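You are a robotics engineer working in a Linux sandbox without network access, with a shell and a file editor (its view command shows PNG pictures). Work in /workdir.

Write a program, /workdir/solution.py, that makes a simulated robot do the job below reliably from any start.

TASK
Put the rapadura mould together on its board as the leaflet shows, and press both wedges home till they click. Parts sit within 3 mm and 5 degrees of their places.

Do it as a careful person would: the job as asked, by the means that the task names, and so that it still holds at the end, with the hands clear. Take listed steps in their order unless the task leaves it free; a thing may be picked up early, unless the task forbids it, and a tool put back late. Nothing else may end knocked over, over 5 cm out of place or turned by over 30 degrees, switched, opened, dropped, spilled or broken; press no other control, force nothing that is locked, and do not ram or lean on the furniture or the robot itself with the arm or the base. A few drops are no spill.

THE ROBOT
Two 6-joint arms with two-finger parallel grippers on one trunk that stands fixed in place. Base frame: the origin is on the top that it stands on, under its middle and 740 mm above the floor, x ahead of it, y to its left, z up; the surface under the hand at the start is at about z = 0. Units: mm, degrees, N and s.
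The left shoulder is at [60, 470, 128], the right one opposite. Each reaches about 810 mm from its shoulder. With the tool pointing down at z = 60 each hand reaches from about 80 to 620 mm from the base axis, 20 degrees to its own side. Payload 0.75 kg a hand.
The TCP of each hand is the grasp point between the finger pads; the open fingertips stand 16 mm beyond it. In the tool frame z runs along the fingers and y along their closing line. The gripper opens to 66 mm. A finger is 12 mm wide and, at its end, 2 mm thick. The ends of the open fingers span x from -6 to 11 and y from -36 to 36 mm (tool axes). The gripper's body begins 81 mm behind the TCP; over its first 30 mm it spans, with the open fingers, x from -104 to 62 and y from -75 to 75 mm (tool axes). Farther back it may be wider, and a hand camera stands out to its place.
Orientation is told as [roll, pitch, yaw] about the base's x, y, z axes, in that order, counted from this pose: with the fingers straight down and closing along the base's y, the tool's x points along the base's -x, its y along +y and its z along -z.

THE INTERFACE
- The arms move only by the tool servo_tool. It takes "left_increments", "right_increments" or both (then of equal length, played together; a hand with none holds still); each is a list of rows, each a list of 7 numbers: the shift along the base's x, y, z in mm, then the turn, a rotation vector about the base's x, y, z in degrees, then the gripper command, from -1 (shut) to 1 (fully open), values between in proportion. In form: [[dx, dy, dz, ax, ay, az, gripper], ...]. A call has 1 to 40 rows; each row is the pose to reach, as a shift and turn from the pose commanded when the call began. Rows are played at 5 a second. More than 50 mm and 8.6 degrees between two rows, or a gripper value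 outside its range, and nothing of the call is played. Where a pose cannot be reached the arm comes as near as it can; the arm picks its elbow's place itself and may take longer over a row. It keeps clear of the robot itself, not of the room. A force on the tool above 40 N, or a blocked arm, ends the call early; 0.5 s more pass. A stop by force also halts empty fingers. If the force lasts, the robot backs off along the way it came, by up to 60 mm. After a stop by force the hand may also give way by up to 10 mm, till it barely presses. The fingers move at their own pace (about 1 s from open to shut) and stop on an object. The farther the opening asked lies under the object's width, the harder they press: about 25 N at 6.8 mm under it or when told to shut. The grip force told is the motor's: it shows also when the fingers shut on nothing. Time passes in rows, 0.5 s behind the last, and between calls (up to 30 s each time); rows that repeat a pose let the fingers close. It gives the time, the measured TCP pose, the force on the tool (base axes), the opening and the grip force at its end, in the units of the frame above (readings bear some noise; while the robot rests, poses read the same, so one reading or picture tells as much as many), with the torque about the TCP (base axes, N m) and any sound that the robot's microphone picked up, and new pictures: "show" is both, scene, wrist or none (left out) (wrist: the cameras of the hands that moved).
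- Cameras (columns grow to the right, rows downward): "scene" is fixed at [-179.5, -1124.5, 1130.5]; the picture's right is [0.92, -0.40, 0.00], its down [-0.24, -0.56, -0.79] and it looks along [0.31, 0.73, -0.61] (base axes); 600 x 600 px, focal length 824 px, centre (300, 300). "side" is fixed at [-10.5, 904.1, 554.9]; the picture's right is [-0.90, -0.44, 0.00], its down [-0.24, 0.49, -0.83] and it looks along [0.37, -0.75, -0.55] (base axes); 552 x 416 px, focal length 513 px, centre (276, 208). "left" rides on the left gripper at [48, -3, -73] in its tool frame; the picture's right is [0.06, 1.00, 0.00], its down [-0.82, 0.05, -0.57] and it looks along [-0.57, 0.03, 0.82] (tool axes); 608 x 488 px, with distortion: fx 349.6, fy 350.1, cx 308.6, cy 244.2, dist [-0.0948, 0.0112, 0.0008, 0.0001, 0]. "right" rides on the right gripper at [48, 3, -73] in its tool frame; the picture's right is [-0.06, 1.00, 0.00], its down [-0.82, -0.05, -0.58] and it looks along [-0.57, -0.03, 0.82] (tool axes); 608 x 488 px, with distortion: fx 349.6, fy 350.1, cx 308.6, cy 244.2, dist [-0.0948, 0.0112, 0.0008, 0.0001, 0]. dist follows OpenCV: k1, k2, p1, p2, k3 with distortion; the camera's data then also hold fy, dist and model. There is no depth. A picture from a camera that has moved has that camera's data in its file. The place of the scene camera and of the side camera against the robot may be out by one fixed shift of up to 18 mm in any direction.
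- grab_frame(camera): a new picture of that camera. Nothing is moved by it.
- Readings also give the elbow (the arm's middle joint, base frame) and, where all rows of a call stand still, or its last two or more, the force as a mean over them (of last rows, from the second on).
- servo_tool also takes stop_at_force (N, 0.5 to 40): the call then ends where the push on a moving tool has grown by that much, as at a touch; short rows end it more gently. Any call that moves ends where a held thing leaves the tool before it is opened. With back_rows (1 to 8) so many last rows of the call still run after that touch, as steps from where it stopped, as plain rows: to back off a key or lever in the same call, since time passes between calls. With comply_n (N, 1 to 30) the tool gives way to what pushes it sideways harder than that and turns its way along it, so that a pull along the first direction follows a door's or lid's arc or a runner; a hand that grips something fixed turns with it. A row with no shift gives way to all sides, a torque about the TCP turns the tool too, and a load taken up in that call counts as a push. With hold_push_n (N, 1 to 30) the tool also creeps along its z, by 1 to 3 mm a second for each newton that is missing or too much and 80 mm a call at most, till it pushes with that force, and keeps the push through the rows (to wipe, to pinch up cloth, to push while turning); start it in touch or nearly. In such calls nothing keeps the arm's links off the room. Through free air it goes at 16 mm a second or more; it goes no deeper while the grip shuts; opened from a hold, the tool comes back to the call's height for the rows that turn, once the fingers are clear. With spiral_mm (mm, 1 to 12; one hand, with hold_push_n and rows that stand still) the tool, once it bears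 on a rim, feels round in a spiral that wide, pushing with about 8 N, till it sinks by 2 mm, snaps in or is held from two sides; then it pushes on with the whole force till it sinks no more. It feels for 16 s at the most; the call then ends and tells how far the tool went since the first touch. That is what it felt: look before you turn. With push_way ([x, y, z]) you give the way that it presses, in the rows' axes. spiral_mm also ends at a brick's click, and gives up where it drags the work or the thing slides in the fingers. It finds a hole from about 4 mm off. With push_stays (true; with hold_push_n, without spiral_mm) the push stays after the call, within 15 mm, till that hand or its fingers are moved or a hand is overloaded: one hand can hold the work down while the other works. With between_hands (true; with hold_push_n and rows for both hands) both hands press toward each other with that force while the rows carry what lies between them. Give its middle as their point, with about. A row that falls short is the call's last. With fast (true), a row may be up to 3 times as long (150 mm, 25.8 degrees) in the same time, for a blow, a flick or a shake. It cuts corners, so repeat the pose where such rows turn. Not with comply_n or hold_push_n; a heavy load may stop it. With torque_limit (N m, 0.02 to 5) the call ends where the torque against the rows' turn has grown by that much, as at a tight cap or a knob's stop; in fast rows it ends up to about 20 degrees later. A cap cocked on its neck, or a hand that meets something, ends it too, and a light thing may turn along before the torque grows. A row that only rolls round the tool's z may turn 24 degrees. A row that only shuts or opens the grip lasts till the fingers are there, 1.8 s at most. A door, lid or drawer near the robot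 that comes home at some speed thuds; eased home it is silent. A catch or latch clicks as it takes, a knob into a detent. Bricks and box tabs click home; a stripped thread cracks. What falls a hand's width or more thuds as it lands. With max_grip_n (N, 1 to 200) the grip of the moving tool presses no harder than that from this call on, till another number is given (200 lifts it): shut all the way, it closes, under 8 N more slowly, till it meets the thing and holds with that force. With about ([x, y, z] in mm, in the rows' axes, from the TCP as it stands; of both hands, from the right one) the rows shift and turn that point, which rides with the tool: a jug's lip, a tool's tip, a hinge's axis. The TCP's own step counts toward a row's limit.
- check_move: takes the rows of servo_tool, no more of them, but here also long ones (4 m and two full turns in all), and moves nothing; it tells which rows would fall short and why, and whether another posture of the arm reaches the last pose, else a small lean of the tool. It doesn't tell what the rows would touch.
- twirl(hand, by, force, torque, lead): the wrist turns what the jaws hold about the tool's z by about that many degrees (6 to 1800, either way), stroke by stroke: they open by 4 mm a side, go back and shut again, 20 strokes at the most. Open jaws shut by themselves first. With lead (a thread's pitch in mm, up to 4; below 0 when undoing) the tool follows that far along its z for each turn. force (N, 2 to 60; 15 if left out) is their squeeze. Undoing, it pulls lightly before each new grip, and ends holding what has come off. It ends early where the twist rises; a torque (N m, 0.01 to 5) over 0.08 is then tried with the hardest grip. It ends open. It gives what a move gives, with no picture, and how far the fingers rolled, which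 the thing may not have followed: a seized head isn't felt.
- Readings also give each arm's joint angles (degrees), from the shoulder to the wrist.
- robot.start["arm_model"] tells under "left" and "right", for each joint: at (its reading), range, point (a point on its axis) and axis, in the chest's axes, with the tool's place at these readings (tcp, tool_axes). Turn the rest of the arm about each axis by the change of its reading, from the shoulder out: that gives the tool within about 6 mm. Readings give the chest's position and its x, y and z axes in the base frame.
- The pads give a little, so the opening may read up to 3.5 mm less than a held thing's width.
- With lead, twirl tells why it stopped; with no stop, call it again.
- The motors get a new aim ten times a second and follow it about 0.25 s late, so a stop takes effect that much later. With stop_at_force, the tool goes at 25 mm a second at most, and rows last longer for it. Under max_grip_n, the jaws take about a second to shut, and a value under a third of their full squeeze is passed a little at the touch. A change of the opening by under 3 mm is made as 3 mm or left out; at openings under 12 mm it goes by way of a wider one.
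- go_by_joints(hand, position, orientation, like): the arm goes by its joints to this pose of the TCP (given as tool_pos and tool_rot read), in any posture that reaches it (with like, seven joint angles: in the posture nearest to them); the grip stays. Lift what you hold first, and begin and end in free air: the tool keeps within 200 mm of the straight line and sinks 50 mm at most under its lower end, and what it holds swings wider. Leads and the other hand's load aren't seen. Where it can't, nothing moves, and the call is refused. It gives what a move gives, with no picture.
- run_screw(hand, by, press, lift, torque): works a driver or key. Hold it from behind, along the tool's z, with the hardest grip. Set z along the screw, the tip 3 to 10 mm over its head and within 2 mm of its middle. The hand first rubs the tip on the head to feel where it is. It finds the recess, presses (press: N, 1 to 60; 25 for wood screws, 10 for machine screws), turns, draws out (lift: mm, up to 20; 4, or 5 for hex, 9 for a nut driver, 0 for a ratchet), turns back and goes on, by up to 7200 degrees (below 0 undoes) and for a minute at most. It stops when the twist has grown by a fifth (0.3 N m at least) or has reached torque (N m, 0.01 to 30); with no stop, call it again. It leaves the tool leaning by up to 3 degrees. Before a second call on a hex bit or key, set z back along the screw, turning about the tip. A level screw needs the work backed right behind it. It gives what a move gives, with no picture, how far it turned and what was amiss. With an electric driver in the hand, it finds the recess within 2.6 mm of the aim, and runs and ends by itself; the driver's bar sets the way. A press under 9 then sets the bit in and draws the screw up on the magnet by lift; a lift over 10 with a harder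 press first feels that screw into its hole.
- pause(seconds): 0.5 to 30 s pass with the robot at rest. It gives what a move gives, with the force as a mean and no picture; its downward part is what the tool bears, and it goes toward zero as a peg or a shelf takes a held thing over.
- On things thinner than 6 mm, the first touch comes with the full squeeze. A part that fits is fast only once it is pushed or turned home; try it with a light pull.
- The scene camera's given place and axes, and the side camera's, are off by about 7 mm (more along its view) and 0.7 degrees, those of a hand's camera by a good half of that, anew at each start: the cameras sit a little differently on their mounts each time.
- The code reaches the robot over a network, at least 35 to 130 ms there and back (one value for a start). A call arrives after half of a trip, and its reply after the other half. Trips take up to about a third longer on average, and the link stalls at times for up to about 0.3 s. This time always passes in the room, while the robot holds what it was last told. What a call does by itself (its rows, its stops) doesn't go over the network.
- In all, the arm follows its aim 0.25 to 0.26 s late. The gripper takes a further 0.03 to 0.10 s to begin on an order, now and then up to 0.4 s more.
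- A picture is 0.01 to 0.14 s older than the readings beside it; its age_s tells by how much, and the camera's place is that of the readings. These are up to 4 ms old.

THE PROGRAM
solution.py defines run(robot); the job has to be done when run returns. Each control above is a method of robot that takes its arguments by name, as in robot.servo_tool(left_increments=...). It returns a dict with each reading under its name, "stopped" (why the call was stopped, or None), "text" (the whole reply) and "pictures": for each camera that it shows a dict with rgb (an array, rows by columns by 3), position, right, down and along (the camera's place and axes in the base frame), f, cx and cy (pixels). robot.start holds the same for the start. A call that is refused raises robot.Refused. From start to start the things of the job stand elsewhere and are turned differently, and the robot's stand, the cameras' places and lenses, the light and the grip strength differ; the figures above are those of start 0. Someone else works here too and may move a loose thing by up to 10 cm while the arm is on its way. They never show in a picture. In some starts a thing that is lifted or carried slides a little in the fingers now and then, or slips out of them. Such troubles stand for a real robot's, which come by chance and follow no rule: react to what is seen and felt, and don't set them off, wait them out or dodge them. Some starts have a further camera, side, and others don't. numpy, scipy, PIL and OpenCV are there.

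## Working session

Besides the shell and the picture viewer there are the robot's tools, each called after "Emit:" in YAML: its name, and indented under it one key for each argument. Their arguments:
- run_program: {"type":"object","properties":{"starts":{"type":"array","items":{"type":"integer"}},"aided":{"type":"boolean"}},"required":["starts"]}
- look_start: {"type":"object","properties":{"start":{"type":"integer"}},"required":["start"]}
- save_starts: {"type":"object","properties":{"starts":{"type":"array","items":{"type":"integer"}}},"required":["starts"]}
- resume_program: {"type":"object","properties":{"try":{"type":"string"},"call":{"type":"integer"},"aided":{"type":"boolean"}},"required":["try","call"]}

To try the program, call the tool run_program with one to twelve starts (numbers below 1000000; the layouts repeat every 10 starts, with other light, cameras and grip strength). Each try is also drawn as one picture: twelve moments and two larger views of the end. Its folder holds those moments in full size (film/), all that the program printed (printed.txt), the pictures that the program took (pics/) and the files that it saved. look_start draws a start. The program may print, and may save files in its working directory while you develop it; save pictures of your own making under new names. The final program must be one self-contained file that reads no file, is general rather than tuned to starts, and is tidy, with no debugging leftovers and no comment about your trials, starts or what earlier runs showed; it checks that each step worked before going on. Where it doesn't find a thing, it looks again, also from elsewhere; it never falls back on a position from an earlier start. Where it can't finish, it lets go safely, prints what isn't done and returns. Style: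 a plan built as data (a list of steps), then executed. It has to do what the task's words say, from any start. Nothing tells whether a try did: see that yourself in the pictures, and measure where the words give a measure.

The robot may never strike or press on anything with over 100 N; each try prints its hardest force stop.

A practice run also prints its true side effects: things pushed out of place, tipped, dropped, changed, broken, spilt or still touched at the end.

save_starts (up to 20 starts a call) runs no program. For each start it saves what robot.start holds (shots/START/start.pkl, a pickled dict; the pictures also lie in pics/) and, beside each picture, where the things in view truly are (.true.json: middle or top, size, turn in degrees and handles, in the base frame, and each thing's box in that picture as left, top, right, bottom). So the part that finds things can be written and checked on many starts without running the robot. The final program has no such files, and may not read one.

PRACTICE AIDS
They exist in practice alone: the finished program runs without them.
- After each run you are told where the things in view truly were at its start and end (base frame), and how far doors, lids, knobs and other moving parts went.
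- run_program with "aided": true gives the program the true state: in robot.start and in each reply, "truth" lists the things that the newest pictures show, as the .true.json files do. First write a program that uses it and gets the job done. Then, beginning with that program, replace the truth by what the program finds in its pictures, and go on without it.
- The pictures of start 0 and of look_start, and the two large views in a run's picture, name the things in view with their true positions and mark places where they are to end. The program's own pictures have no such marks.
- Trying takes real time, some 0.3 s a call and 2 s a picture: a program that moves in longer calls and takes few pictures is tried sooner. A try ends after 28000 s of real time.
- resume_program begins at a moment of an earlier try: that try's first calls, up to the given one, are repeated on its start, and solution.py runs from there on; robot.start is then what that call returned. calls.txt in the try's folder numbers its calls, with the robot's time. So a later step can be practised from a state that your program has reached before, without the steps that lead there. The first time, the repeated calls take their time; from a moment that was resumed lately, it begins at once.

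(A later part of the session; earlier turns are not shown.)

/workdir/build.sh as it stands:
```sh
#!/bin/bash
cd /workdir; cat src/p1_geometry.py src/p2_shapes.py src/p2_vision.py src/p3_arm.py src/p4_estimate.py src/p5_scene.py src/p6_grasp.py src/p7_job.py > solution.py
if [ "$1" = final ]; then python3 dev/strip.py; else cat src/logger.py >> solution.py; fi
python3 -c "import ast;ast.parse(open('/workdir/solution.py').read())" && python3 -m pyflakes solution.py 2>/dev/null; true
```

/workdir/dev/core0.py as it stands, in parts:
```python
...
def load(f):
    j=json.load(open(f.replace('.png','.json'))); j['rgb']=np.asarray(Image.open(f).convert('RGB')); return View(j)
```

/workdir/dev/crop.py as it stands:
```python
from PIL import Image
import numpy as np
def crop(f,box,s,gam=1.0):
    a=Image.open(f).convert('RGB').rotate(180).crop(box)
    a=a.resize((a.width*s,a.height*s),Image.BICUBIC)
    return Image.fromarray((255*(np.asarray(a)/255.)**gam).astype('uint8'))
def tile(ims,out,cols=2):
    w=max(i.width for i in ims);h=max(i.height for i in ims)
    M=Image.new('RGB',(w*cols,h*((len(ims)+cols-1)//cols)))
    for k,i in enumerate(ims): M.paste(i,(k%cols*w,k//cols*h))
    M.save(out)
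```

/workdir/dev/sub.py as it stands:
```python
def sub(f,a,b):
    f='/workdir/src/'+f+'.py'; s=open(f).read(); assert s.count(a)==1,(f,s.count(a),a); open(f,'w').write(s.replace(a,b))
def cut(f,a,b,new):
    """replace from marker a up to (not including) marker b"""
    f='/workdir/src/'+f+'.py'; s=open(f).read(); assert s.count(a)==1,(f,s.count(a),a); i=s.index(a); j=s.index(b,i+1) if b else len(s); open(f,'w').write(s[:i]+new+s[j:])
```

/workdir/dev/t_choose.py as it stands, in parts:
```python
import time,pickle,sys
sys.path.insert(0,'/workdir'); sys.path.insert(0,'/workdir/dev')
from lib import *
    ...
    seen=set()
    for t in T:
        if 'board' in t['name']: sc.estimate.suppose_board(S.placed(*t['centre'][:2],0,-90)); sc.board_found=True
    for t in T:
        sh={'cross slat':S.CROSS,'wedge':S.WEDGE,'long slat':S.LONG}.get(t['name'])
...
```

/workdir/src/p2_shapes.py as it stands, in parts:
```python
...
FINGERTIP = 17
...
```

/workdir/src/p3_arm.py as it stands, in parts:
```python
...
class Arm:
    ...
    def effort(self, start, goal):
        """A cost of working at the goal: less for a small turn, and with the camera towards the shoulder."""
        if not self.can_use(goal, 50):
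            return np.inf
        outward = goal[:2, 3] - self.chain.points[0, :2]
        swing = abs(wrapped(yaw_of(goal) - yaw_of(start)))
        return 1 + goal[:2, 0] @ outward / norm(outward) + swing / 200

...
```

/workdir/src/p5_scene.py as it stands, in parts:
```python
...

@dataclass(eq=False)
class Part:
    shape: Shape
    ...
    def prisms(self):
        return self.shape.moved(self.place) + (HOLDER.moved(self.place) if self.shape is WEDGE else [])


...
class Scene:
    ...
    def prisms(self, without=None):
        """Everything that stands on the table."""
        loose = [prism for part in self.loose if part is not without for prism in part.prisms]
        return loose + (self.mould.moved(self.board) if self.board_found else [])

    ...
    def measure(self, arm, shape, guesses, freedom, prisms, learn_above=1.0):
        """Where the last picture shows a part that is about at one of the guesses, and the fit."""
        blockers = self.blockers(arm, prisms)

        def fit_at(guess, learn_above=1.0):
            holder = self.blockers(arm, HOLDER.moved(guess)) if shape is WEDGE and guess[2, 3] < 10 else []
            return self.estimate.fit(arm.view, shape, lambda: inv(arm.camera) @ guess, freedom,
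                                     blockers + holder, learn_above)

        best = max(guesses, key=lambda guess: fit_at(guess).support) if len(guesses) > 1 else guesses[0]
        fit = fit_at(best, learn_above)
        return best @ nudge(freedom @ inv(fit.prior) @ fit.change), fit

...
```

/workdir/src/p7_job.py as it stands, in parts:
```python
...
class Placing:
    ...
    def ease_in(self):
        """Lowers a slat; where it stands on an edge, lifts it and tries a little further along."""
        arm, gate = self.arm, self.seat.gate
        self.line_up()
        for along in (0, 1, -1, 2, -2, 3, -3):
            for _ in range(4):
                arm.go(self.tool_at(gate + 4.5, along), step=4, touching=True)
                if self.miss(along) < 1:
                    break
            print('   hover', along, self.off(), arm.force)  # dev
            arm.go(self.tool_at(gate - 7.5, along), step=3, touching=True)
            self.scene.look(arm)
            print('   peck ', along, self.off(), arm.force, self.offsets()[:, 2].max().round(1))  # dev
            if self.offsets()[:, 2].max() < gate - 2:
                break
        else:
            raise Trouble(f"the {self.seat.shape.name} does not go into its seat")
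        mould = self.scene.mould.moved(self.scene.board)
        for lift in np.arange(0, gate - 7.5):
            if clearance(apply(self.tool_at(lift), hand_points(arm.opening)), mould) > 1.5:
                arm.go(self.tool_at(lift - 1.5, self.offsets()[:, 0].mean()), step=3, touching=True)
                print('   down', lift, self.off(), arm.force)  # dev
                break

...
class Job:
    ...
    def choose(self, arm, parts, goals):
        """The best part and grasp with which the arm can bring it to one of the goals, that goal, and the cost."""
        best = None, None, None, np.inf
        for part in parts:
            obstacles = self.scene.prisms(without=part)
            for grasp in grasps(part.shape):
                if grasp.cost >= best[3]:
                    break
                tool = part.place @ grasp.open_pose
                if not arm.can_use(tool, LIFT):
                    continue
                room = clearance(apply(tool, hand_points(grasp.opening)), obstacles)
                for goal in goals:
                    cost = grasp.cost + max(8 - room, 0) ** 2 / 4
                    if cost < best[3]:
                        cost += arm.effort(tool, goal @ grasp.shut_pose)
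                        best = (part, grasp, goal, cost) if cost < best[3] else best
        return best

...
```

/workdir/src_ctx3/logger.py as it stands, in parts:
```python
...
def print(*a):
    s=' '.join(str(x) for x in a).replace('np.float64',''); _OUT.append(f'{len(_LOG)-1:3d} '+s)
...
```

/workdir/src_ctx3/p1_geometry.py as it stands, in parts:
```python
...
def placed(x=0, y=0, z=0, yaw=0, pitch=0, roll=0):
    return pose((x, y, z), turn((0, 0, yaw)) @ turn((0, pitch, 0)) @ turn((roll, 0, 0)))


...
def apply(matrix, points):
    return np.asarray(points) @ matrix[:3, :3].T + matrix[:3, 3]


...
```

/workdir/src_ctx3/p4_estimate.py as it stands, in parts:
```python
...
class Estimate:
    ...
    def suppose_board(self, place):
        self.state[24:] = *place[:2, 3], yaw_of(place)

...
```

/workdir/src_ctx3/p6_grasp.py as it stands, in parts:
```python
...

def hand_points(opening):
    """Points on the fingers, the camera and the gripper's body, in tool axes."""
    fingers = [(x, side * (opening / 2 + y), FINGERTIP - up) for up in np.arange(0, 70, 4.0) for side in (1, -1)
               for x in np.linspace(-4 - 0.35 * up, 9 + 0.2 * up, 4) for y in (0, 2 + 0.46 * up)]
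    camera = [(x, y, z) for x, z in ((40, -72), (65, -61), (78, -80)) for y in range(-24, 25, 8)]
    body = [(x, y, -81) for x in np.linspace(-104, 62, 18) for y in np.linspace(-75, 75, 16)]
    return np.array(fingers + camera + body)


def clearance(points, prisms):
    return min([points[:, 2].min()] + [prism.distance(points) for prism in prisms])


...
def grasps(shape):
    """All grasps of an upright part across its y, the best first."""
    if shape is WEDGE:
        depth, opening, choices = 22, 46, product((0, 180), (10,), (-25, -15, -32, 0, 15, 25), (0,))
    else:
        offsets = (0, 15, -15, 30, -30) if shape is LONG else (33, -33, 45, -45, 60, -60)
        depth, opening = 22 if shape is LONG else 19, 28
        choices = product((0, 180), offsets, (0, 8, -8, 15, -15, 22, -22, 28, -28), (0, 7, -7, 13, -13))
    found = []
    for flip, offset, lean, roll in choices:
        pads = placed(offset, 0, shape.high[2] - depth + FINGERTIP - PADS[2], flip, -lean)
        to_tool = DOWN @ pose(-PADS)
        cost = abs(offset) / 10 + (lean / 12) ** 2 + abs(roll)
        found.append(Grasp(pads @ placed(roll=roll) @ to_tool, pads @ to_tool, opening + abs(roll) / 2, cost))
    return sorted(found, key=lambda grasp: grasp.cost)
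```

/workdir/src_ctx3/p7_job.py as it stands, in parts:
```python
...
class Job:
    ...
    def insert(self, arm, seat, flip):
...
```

```bash
cd /workdir; python3 - <<'E'
import sys; sys.path.insert(0,'/workdir/dev')
from sub import *
cut('p6_grasp','def hand_points','def clearance','''def finger_points(opening):
    return np.array([(x, side * (opening / 2 + y), FINGERTIP - up) for up in np.arange(0, 70, 4.0) for side in (1, -1)
                     for x in np.linspace(-4 - 0.35 * up, 9 + 0.2 * up, 4) for y in (0, 2 + 0.46 * up)])


# Points on the hand camera and on the gripper's body, in tool axes.
BODY_POINTS = np.array([(x, y, z) for x, z in ((40, -72), (65, -61), (78, -80)) for y in range(-24, 25, 8)]
                       + [(x, y, -81) for x in np.linspace(-104, 62, 18) for y in np.linspace(-75, 75, 16)])


''')
sub('p6_grasp','(-25, -15, -32, 0, 15, 25)','(-25, -15, -32, -40, -46, 0, 15, 25, 32, 40)')
sub('p7_job','hand_points(arm.opening)','finger_points(arm.opening)')
cut('p7_job','                room = clearance(apply(tool, hand_points','        return best','''                cost = grasp.cost + crowding(tool, np.vstack([finger_points(grasp.opening), BODY_POINTS]), obstacles)
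                for goal in goals if cost < best[3] else ():
                    there = goal @ grasp.shut_pose
                    total = cost + arm.effort(tool, there) + crowding(there, BODY_POINTS, obstacles)
                    if total < best[3]:
                        best = part, grasp, goal, total
''')
sub('p6_grasp','@dataclass\nclass Grasp','''def crowding(tool, points, prisms):
    """A cost that grows as points of the hand come near the table or the prisms."""
    return max(8 - clearance(apply(tool, points), prisms), 0) ** 2 / 4


@dataclass
class Grasp''')
E
./build.sh; python3 - <<'E'
import re
s=open('/workdir/dev/t_choose.py').read()
s=s.replace("""    for t in T:
        if 'board' in t['name']: sc.estimate.suppose_board(S.placed(*t['centre'][:2],0,-90)); sc.board_found=True
""","""    sc.estimate.suppose_board(S.placed(370 if [t for t in T if t['name']=='leaflet'][0]['centre'][0]>660 else 320,150,0,-90)); sc.board_found=True
    T=[t for i,t in enumerate(T) if not any(u['name']==t['name'] and np.hypot(*np.subtract(u['centre'][:2],t['centre'][:2]))<5 for u in T[:i])]
""")
open('/workdir/dev/t_choose.py','w').write(s)
E
python3 dev/t_choose.py
```

```text
{'name': 'long slat', 'centre': [391.0, 372.0, 21.0], 'size': [280.0, 12.0, 41.0], 'yaw': -13.0, 'tilt': 0, 'foot_top_z': [0.0, 41.0], 'box': [367, 45, 499, 270]}
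layout 0 [370. 150.] [3, 4, 2]
    cross slat [ 281. -154.] [ -38.    0.   33.   23.   -0. -178.] 5.5  0.2
    cross slat [ 357. -166.] [-47.   0.  34.   0. -28.   0.] 10.9  0.2
    cross slat [290. -80.] [-31.   0.  34.   0.  -8.   0.] 4.2 [was 11.0; stage [191. -52.] -> [290. -80.] 0 cost 4.1] 0.7
    cross slat [290. -80.] [ 31.   0.  34.  13.  -0. 180.] 4.0 [was inf; stage [ 409. -197.] -> [290. -80.] 180 cost 4.1] 0.3
    wedge [493. -91.] [  9.   0.  57.  23.  -0. 178.] 2.7  0.0
    wedge [ 497. -145.] [  9.   0.  57.  23.  -0. 178.] 2.8  0.0
layout 1 [370. 150.] [3, 4, 2]
    cross slat [ 172. -160.] [ -38.    0.   33.   23.   -0. -178.] 5.4  0.1
    cross slat [ 311. -138.] [-34.   0.  34.   0. -22.   0.] 7.6  0.1
    cross slat [290. -80.] [-31.   0.  34.   0.  -8.   0.] 4.2 [was 58.4; stage [ 403. -197.] -> [290. -80.] 0 cost 15.2] 1.9
    cross slat [290. -80.] [-31.   0.  34.   0.  -8.   0.] 4.0 [was 29.6; stage [ 434. -160.] -> [290. -80.] 0 cost 4.2] 0.3
    wedge [ 502. -146.] [  9.   0.  57.  23.  -0. 178.] 2.9  0.1
    wedge [ 528. -194.] [  9.   0.  57.  23.  -0. 178.] 2.9  0.0
layout 2 [320. 150.] [3, 4, 2]
    cross slat [ 316. -138.] [ -38.    0.   33.   23.   -0. -178.] 5.7  0.2
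    cross slat [ 253. -165.] [ -50.    0.   33.   23.   -0. -178.] 6.8  0.2
    cross slat [290. -80.] [-31.   0.  34.   0.  -8.   0.] 4.3 [was 17.3; stage [ 429. -132.] -> [290. -80.] 0 cost 4.1] 0.9
    cross slat [290. -80.] [ 31.   0.  34.  13.  -0. 180.] 4.0 [was 20.4; stage [ 165. -191.] -> [290. -80.] 180 cost 4.2] 0.4
    wedge [ 507. -131.] [  7.   0.  57.   0.  -0. 180.] 1.1  0.0
    wedge [ 503. -185.] [  9.   0.  57.  23.  -0. 178.] 2.7  0.0
layout 3 [370. 150.] [3, 4, 2]
    long slat [328. 348.] [ -3.   0.  36.   0.  -0. 180.] 10.7  0.5
    cross slat [ 337. -159.] [-34.   0.  34.   0. -22.   0.] 7.4  0.1
    cross slat [ 211. -189.] [ -51.    0.   32.   34.   -0. -177.] 8.5  0.1
    cross slat [290. -80.] [-31.   0.  34.   0.  -8.   0.] 4.2 [was 35.2; stage [ 461. -138.] -> [290. -80.] 0 cost 4.2] 0.6
    cross slat [290. -80.] [ 31.   0.  34.  13.  -0. 180.] 4.0 [was inf; stage [ 409. -191.] -> [290. -80.] 180 cost 4.2] 0.3
    wedge [512. -90.] [  9.   0.  57.  23.  -0. 178.] 2.8  0.0
    wedge [520. -37.] [ 11.  -0.  57.  39.  -0. 176.] 5.6  0.0
layout 4 [320. 150.] [3, 4, 2]
    cross slat [ 273. -154.] [ -38.    0.   33.   23.   -0. -178.] 5.6  0.9
    cross slat [290. -80.] [-31.   0.  34.   0.  -8.   0.] 4.2 [was 17.5; stage [ 392. -194.] -> [290. -80.] 0 cost 4.1] 3.1
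    cross slat [290. -80.] [-31.   0.  34.   0.  -8.   0.] 4.3 [was 17.5; stage [168. -96.] -> [290. -80.] 0 cost 4.1] 2.7
    cross slat [290. -80.] [-31.   0.  34.   0.  -8.   0.] 4.0 [was inf; stage [ 99. -71.] -> [290. -80.] 0 cost 20.0] 1.4
    wedge [471.  -8.] [  9.   0.  57.  23.  -0. 178.] 2.8  0.0
    wedge [454. -59.] [  9.   0.  57.  23.  -0. 178.] 2.8  0.0
layout 5 [320. 150.] [3, 4, 2]
    cross slat [ 242. -133.] [ -37.    0.   33.   13.   -0. -180.] 4.5  0.6
    cross slat [ 294. -141.] [-32.   0.  34.   0. -15.   0.] 5.7  0.5
    cross slat [290. -80.] [-31.   0.  34.   0.  -8.   0.] 4.3 [was 12.8; stage [ 191. -143.] -> [290. -80.] 0 cost 4.2] 1.5
    cross slat [290. -80.] [-31.   0.  34.   0.  -8.   0.] 4.0 [was inf; stage [ 113. -142.] -> [290. -80.] 0 cost 11.6] 0.8
    wedge [463. -91.] [  7.   0.  57.   0.  -0. 180.] 1.1  0.0
    wedge [ 461. -145.] [  9.   0.  57.  23.  -0. 178.] 2.7  0.0
layout 6 [320. 150.] [3, 4, 2]
    cross slat [ 225. -160.] [ -38.    0.   33.   23.   -0. -178.] 5.6  0.2
    cross slat [ 281. -155.] [ -38.    0.   33.   23.   -0. -178.] 5.7  0.2
    cross slat [ 131. -106.] [-34.   0.  34.   0. -22.   0.] 7.9  0.1
    cross slat [290. -80.] [-31.   0.  34.   0.  -8.   0.] 4.0 [was 120.1; stage [ 440. -170.] -> [290. -80.] 0 cost 4.2] 0.3
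    wedge [ 524. -148.] [  7.   0.  57.   0.  -0. 180.] 1.3  0.0
    wedge [ 555. -104.] [  9.   0.  57.  23.  -0. 178.] 2.9  0.0
layout 7 [320. 150.] [3, 4, 2]
    cross slat [ 258. -138.] [ -37.    0.   33.   13.   -0. -180.] 4.5  0.3
    cross slat [ 333. -135.] [ -50.    0.   33.   23.   -0. -178.] 6.9  0.3
    cross slat [ 400. -141.] [-35.   0.  34.   0. -28.   0.] 9.7  0.2
    cross slat [170. -33.] [-30.   1.  34.  -7.   0.   0.] 11.0  0.2
    wedge [ 471. -104.] [  7.   0.  57.   0.  -0. 180.] 1.2  0.0
    wedge [488. -53.] [  9.   0.  57.  23.  -0. 178.] 2.8  0.0
layout 8 [320. 150.] [3, 4, 2]
    cross slat [ 268. -139.] [-32.   0.  34.   0. -15.   0.] 5.6  0.5
    cross slat [ 181. -157.] [-46.   0.  34.   0. -22.   0.] 8.9  0.5
    cross slat [ 395. -161.] [-61.   0.  34.   0. -22.   0.] 10.3  0.4
    cross slat [290. -80.] [ 31.   0.  34.  13.  -0. 180.] 4.0 [was 25.4; stage [ 113. -137.] -> [290. -80.] 180 cost 17.1] 1.0
    wedge [ 523. -151.] [  7.   0.  57.   0.  -0. 180.] 1.1  0.0
    wedge [524. -97.] [  9.   0.  57.  23.  -0. 178.] 2.7  0.0
layout 9 [320. 150.] [3, 4, 2]
    cross slat [ 253. -155.] [ -49.    0.   33.   13.   -0. -180.] 5.7  0.7
    cross slat [ 212. -152.] [ -38.    0.   33.   23.   -0. -178.] 5.7  0.6
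    cross slat [290. -80.] [ 31.   0.  34.  13.  -0. 180.] 4.3 [was inf; stage [ 468. -107.] -> [290. -80.] 180 cost 4.1] 1.7
    cross slat [290. -80.] [-31.   0.  34.   0.  -8.   0.] 4.0 [was inf; stage [127. -67.] -> [290. -80.] 0 cost 5.7] 0.9
    wedge [ 557. -117.] [ 11.  -0.  57.  39.  -0. 176.] 5.6  0.0
    wedge [550. -64.] [ 13.  -0.  57.  62.  -0. 169.] 12.5  0.0
```

Emit:
run_program:
  starts: [20,29,24]
  aided: true

```text
start 20: the program ran to its end; ended at 160 s after 108 calls; force stops 0; side effects: none; picture: runs/015_start20/film.png
truly, at the start (base frame, mm): long slat middle [391.0, 372.0, 21.0], turned -13.0 degrees; long slat middle [352.0, 455.0, 21.0], turned -6.0 degrees; long slat middle [444.0, 538.0, 21.0], turned 13.0 degrees; cross slat middle [191.0, -52.0, 18.0], turned -72.0 degrees; cross slat middle [281.0, -154.0, 18.0], turned -94.0 degrees; cross slat middle [357.0, -166.0, 18.0], turned -92.0 degrees; cross slat middle [409.0, -197.0, 18.0], turned -102.0 degrees; wedge middle [493.0, -91.0, 37.0], turned -86.0 degrees; wedge middle [497.0, -145.0, 37.0], turned -86.0 degrees; wedge holder middle [495.0, -112.0, 11.0], turned -86.0 degrees; leaflet middle [687.0, 148.0, 133.0], turned -86.0 degrees
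truly, at the end (base frame, mm): long slat middle [437.0, 149.0, 46.0], turned -90.0 degrees; long slat middle [371.0, 149.0, 46.0], turned -90.0 degrees; long slat middle [279.0, 149.0, 36.0], turned -89.0 degrees; cross slat middle [191.0, -52.0, 18.0], turned -72.0 degrees; cross slat middle [281.0, -154.0, 18.0], turned -94.0 degrees; cross slat middle [357.0, -166.0, 18.0], turned -92.0 degrees; cross slat middle [409.0, -197.0, 18.0], turned -102.0 degrees; wedge middle [493.0, -91.0, 37.0], turned -86.0 degrees; wedge middle [497.0, -145.0, 37.0], turned -86.0 degrees; wedge holder middle [495.0, -112.0, 11.0], turned -86.0 degrees
108 seat a long slat: TROUBLE no loose long slat is to be seen
108 Not done: seat a long slat; seat a cross slat; seat a cross slat; seat a cross slat; seat a cross slat; press a wedge home; press a wedge home; clear the hands

start 29: the program ran to its end; ended at 362 s after 284 calls; force stops 0; side effects: rm cross2 is still touched; picture: runs/015_start29/film.png
truly, at the start (base frame, mm): long slat middle [345.0, 361.0, 21.0], turned -4.0 degrees; long slat middle [309.0, 433.0, 21.0], turned -11.0 degrees; long slat middle [400.0, 531.0, 21.0], turned -3.0 degrees; cross slat middle [127.0, -67.0, 18.0], turned -72.0 degrees; cross slat middle [253.0, -155.0, 18.0], turned -88.0 degrees; cross slat middle [212.0, -152.0, 18.0], turned -88.0 degrees; cross slat middle [468.0, -107.0, 18.0], turned -110.0 degrees; wedge middle [550.0, -64.0, 37.0], turned -83.0 degrees; wedge middle [557.0, -117.0, 37.0], turned -83.0 degrees; rapadura block middle [658.0, -385.0, 51.0], turned -82.0 degrees; rapadura block middle [655.0, -420.0, 17.0], turned -93.0 degrees; rapadura block middle [660.0, -350.0, 17.0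], turned -86.0 degrees; leaflet middle [626.0, 218.0, 133.0], turned -85.0 degrees
truly, at the end (base frame, mm): long slat middle [254.0, 151.0, 46.0], turned -90.0 degrees; long slat middle [386.0, 151.0, 46.0], turned -90.0 degrees; long slat middle [320.0, 151.0, 46.0], turned -90.0 degrees; cross slat middle [127.0, -67.0, 18.0], turned -72.0 degrees; cross slat middle [320.0, 185.0, 48.0], turned 180.0 degrees; cross slat middle [327.0, 115.0, 120.0], turned 0.0 degrees; cross slat middle [468.0, -107.0, 18.0], turned -110.0 degrees; wedge middle [550.0, -64.0, 37.0], turned -83.0 degrees; wedge middle [557.0, -117.0, 37.0], turned -83.0 degrees; leaflet middle [626.0, 218.0, 133.0], turned -85.0 degrees; wedge holder middle [553.0, -85.0, 11.0], turned -83.0 degrees; rapadura block middle [658.0, -385.0, 51.0], turned -82.0 degrees; rapadura block middle [655.0, -420.0, 17.0], turned -93.0 degrees
283 seat a cross slat: TROUBLE the cross slat does not go into its seat
284 Not done: seat a cross slat; seat a cross slat; seat a cross slat; press a wedge home; press a wedge home; clear the hands

start 24: the program ran to its end; ended at 488 s after 329 calls; force stops 0; side effects: none; picture: runs/015_start24/film.png
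truly, at the start (base frame, mm): long slat middle [328.0, 357.0, 21.0], turned 5.0 degrees; long slat middle [376.0, 453.0, 21.0], turned 2.0 degrees; long slat middle [341.0, 543.0, 21.0], turned 11.0 degrees; cross slat middle [98.0, -71.0, 18.0], turned -92.0 degrees; cross slat middle [168.0, -96.0, 18.0], turned -71.0 degrees; cross slat middle [272.0, -154.0, 18.0], turned -85.0 degrees; cross slat middle [392.0, -194.0, 18.0], turned -72.0 degrees; wedge middle [471.0, -8.0, 37.0], turned -108.0 degrees; wedge middle [454.0, -59.0, 37.0], turned -108.0 degrees; wedge holder middle [465.0, -28.0, 11.0], turned -108.0 degrees; leaflet middle [638.0, 197.0, 133.0], turned -93.0 degrees
truly, at the end (base frame, mm): long slat middle [386.0, 150.0, 46.0], turned 90.0 degrees; long slat middle [320.0, 150.0, 46.0], turned -90.0 degrees; long slat middle [254.0, 149.0, 46.0], turned -90.0 degrees; cross slat middle [320.0, 254.0, 48.0], turned 0.0 degrees; cross slat middle [320.0, 45.0, 48.0], turned 0.0 degrees; cross slat middle [320.0, 184.0, 48.0], turned 180.0 degrees; cross slat middle [319.0, 114.0, 48.0], turned 0.0 degrees; wedge middle [353.0, 27.0, 61.0], turned -90.0 degrees; wedge middle [287.0, 27.0, 61.0], turned -90.0 degrees; rapadura block middle [658.0, -385.0, 51.0], turned -82.0 degrees
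328 clear the hands
329 The mould is together, and both wedges have clicked.
```

```bash
cd /workdir; tail -32 runs/015_start20/out.txt | cut -c1-200; echo; tail -n +50 runs/015_start29/out.txt | head -75 | cut -c1-200
```

```text
 14 seat a long slat
 17   found long slat [((356.0), (454.0), 173), ((444.0), (537.0), 13), ((387.0), (372.0), 167)]
 17   chose [387.4 372.4  20.5] [ -3.   0.  36.   0.  -0. 180.] 0.7
 21    take 45 [ 4.1 -1.8  0.5 -0.2 -0.  -0.2]
 24    take 32 [-0.4 -0.3 -0.4 -0.  -0.  -0.1]
 29    gripped 11.4 [ 0.9 -0.5 -0.4]
 35    line up 0.71 [ 0.3  0.3 12.  -0.1  0.1  0.1]
 36    hover 0 [ 0.3  0.4  9.4  0.1 -0.1 -0.1] [-7.9  6.4 -1.7]
 38    peck  0 [-0.6 -0.4  0.5  0.1 -0.   0. ] [ 1.7 -2.3 12.3] 0.6
 43    misfit [0.3 0.1 1.  0.1 0.3 0.1]
 43 seat a long slat
 43   chose [355.8 454.1  20.5] [ -3.   0.  36.   0.  -0. 180.] 0.7
 46    take 45 [-3.7  2.3 -0.8  0.  -0.1  0.5]
 48    take 32 [ 0.3  0.7 -0.7  0.1 -0.1 -0.1]
 51    gripped 11.4 [ 0.6  0.6 -0. ]
 58    line up 1.08 [-0.6  0.3 11.5  0.3 -0.1 -0.1]
 62    hover 0 [-1.  -0.6  9.3 -0.1  0.2 -0.2] [ 1.  -2.5 -1.5]
 64    peck  0 [-1.5 -0.2  2.9 -0.   1.   0.1] [-3.   2.9 11. ] 5.4
 68    hover 1 [ 0.5 -0.8 10.8 -0.   0.1 -0. ] [ 2.9 -2.7  0.6]
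 70    peck  1 [-0.2 -0.1  0.2  0.1  0.1  0.1] [ 0.7 -3.5 13.3] 0.5
 75    misfit [0.1 0.1 0.9 0.  0.2 0.1]
 75 seat a long slat
 75   chose [443.6 537.3  20.5] [ 3.  0. 36.  0.  0.  0.] 0.7
 79    take 45 [ 0.3  0.2 -0.9 -0.1  0.   0. ]
 83    gripped 11.4 [-0.2 -0.5 -0.2]
 88    !! stopped in row 3 (left hand): the held thing left the tool; the commanded pose is now the measured one None 0.0 [303.8 146.2  72.6]
 88 seat a long slat: TROUBLE the long slat has slipped out of the fingers
100   found long slat []
100 seat a long slat: TROUBLE no loose long slat is to be seen
108   found long slat []
108 seat a long slat: TROUBLE no loose long slat is to be seen
108 Not done: seat a long slat; seat a cross slat; seat a cross slat; seat a cross slat; seat a cross slat; press a wedge home; press a wedge home; clear the hands

153    hover 0 [ 0.4  0.6 23.5 -0.1 -0.1 -0.1] [0.9 0.4 2.6]
155    peck  0 [-0.6  0.3 10.5 -0.1  0.2 -0.2] [0.5 0.  2.1] 10.8
156    down 0.0 [-0.6  0.5 -0.2 -0.  -0.1 -0. ] [ 1.5 -0.3  2.1]
161    misfit [-0.6  0.1  0.1 -0.4  0.1 -0. ]
161 seat a cross slat
161   chose [ 213.3 -153.2   18. ] [ 46.6  -0.   34.4  43.5  -0.  174.7] 10.9
166    take 45 [ 0.3 -0.7 -1.  -0.   0.1 -0.2]
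169    gripped 11.1 [0.3 1.  0.5]
170    !! stopped in row 4 (left hand): the held thing left the tool; the commanded pose is now the measured one None 0.0 [ 210.9 -106.    57.9]
170 seat a cross slat: TROUBLE the cross slat has slipped out of the fingers
179   found cross slat [((466.0), (-108.0), 70), ((209.0), (-149.0), 91), ((125.0), (-69.0), 109)]
179   chose [ 209.4 -149.3   18. ] [ 60.6  -0.   34.5  34.3  -0.  176.7] 10.4
185    take 45 [ 1.6  0.6 -0.7 -0.   0.   0.1]
190    gripped 11.1 [-0.5  0.3 -0.5]
199    line up 3.05 [ 1.5 -1.9 39.9 -1.  -0.2  0.1]
204    line up 0.57 [-0.2  0.1 41.8 -0.2 -0.1 -0.2]
207    hover 0 [ 0.5  0.  22.4 -0.   0.1 -0.1] [ 1.2 -6.6 -1.9]
209    peck  0 [-3.5  0.3 21.6  0.6  1.  -0.1] [-0.9  0.8 18.4] 23.3
212    hover 1 [ 0.8 -1.1 21.6 -0.1  0.1  0. ] [ 0.3 -0.6  0.9]
214    peck  1 [-1.4 -0.3 21.5  0.5  1.   0.2] [-0.9  0.9 18.5] 23.2
218    hover -1 [-0.3 -2.  22.3 -0.2  0.   0.2] [-1.8  2.7  1.3]
220       still 0.8 [-0.3  0.3  0.  -0.2 -0.1 -0.5] slid 0.93 [ 0.4  0.4 -1.2 -0.2 -1.9 -0.5]
220    peck  -1 [-1.4  0.5 19.4  0.7 -0.9 -0.3] [-2.   3.6 15.9] 20.9
224    hover 2 [ 2.4 -0.7 22.4 -0.   0.1  0.2] [ 1.7 -2.9 -1.2]
226    peck  2 [-0.2 -0.1 21.5  0.6  1.   0. ] [-2.4  1.9 21.6] 23.1
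230    hover -2 [-1.9 -1.2 21.9 -0.1  0.1  0.1] [-0.6 -1.3  2.1]
232       still 0.87 [ 0.1  0.   0.1 -0.2 -0.1 -0.1] slid 0.96 [ 0.4  0.1 -0.9 -0.2 -1.  -0.2]
232    peck  -2 [-5.1 -0.6 17.8  0.2 -0.1 -0.2] [-2.5  0.7 15.9] 18.0
235    hover 3 [ 3.4  0.  23.1  0.3 -0.   0. ] [ 0.5 -0.8  1.6]
237    peck  3 [ 0.4  0.2 21.9  0.8  1.  -0.1] [-1.6 -0.5 20.5] 23.5
241    hover -3 [-2.1 -1.2 22.4 -0.1 -0.1  0.1] [-1.1  4.   0. ]
243    peck  -3 [-4.9  0.5 21.3  0.5  0.9 -0.4] [-0.3  0.6 15.5] 22.8
243 seat a cross slat: TROUBLE the cross slat does not go into its seat
249    line up 1.37 [ 0.7  0.4 42.9 -0.  -0.1 -0.3]
253    hover 0 [-0.1  0.2 22.4  0.1  0.   0.1] [-1.5  1.4 -1.8]
255    peck  0 [-3.   0.9 21.   0.6  1.  -0.3] [-1.6  2.4 19.3] 22.7
256    hover 1 [ 1.1 -0.8 22.9 -0.5  0.1 -0.2] [ 0.5  3.1 -3.1]
258    peck  1 [-1.7  0.7 21.5  0.5  1.2 -0.3] [-2.6  2.4 19.8] 23.4
260    hover -1 [-1.4  0.4 22.3 -0.3 -0.   0. ] [-2.4  6.4 -1.4]
262    peck  -1 [-4.7  0.6 21.1  0.6  1.  -0.1] [-1.3  1.2 20.6] 22.8
266    hover 2 [ 2.5 -0.7 21.5 -0.4 -0.2 -0.2] [-1.5  3.3  0.3]
268    peck  2 [-0.9  0.7 21.2  0.5  0.8 -0.1] [-2.3  3.  20.6] 22.5
271    hover -2 [-2.1 -0.3 22.5 -0.1  0.   0.1] [ 1.  -4.8  0.8]
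273    peck  -2 [-5.6  0.4 20.9  0.6  0.9  0.1] [-1.   0.8 19.6] 22.4
275    hover 3 [ 3.   0.6 22.2  0.1  0.  -0.1] [ 0.7 -3.6  0.7]
277    peck  3 [-0.2  0.9 21.3  0.6  0.9 -0. ] [-0.9  1.5 21.3] 22.7
281    hover -3 [-2.6  0.2 21.9  0.1 -0.1 -0.1] [ 0.  -0.7  1.4]
283       still 0.87 [ 0.2  0.1  0.5 -0.1  0.  -0.1] slid 0.95 [ 0.6  0.1  0.1 -0.2 -0.8 -0.1]
283    peck  -3 [-6.  -0.2 18.1  0.3  0.3  0.3] [-1.3  0.6 14.1] 18.6
283 seat a cross slat: TROUBLE the cross slat does not go into its seat
284 Not done: seat a cross slat; seat a cross slat; seat a cross slat; press a wedge home; press a wedge home; clear the hands
```

View /workdir/runs/015_start20/film.png

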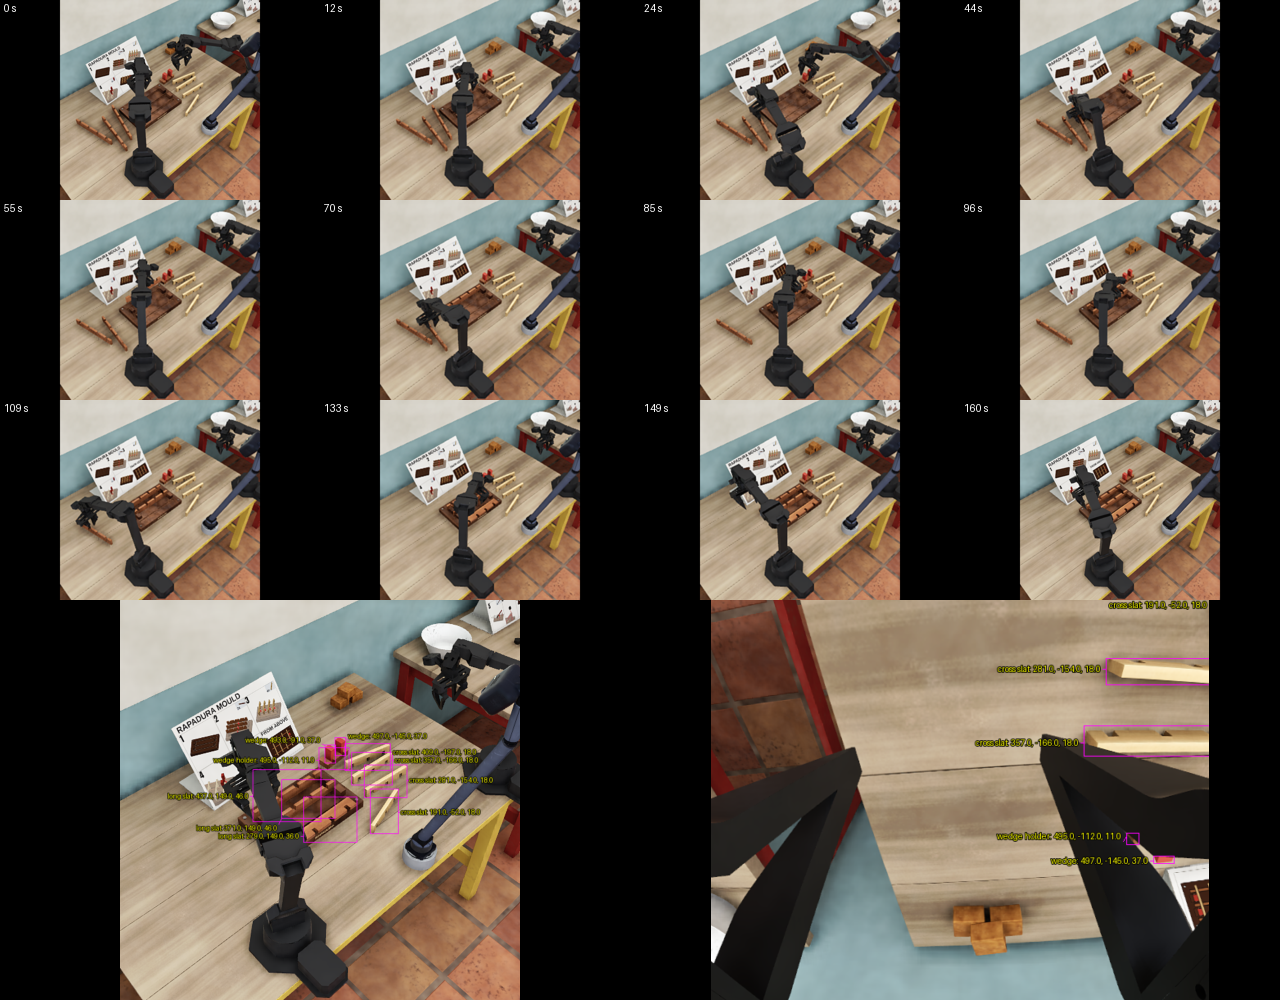

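```bash
cd /workdir; python3 dev/show.py 015_start20 86-108 0.75 2; python3 -c "
import cv2,scipy,numpy;print(cv2.__version__,scipy.__version__,numpy.__version__,hasattr(cv2,'createLineSegmentDetector'))"; python3 - <<'E'
import sys; sys.path.insert(0,'dev')
from lib import *
log=pickle.load(open('runs/015_start20/log.pkl','rb'))
for k in range(83,96):
    print(k,log[k][0],log[k][2]['t'],len(log[k][1].get('left_increments',[])),log[k][2]['left_tool_pos'],[ (t['centre'],t['yaw'],t['tilt']) for t in log[k][2].get('truth',[]) if t['name']=='long slat'])
E
```

```text
4.12.0 1.16.1 2.3.5 True
83 servo_tool 117.8 2 [447.7, 538.2, 34.9] [([437.0, 149.0, 46.0], -90.0, 0), ([371.0, 149.0, 46.0], -90.0, 0), ([444.0, 538.0, 21.0], 13.0, 0)]
84 servo_tool 119.1 4 [447.0, 538.1, 54.7] [([437.0, 149.0, 46.0], -90.0, 0), ([371.0, 149.0, 46.0], -90.0, 0), ([443.0, 538.0, 40.0], 13.0, 0)]
85 servo_tool 120.9 6 [448.4, 537.9, 134.8] [([437.0, 149.0, 46.0], -90.0, 0), ([371.0, 149.0, 46.0], -90.0, 0), ([445.0, 538.0, 121.0], 13.0, 0)]
86 servo_tool 126.2 24 [301.1, 145.7, 134.5] [([437.0, 149.0, 46.0], -90.0, 0), ([371.0, 149.0, 46.0], -90.0, 0), ([303.0, 149.0, 120.0], -90.0, 0)]Traceback (most recent call last):
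  File "<stdin>", line 5, in <module>
KeyError: 't'
```

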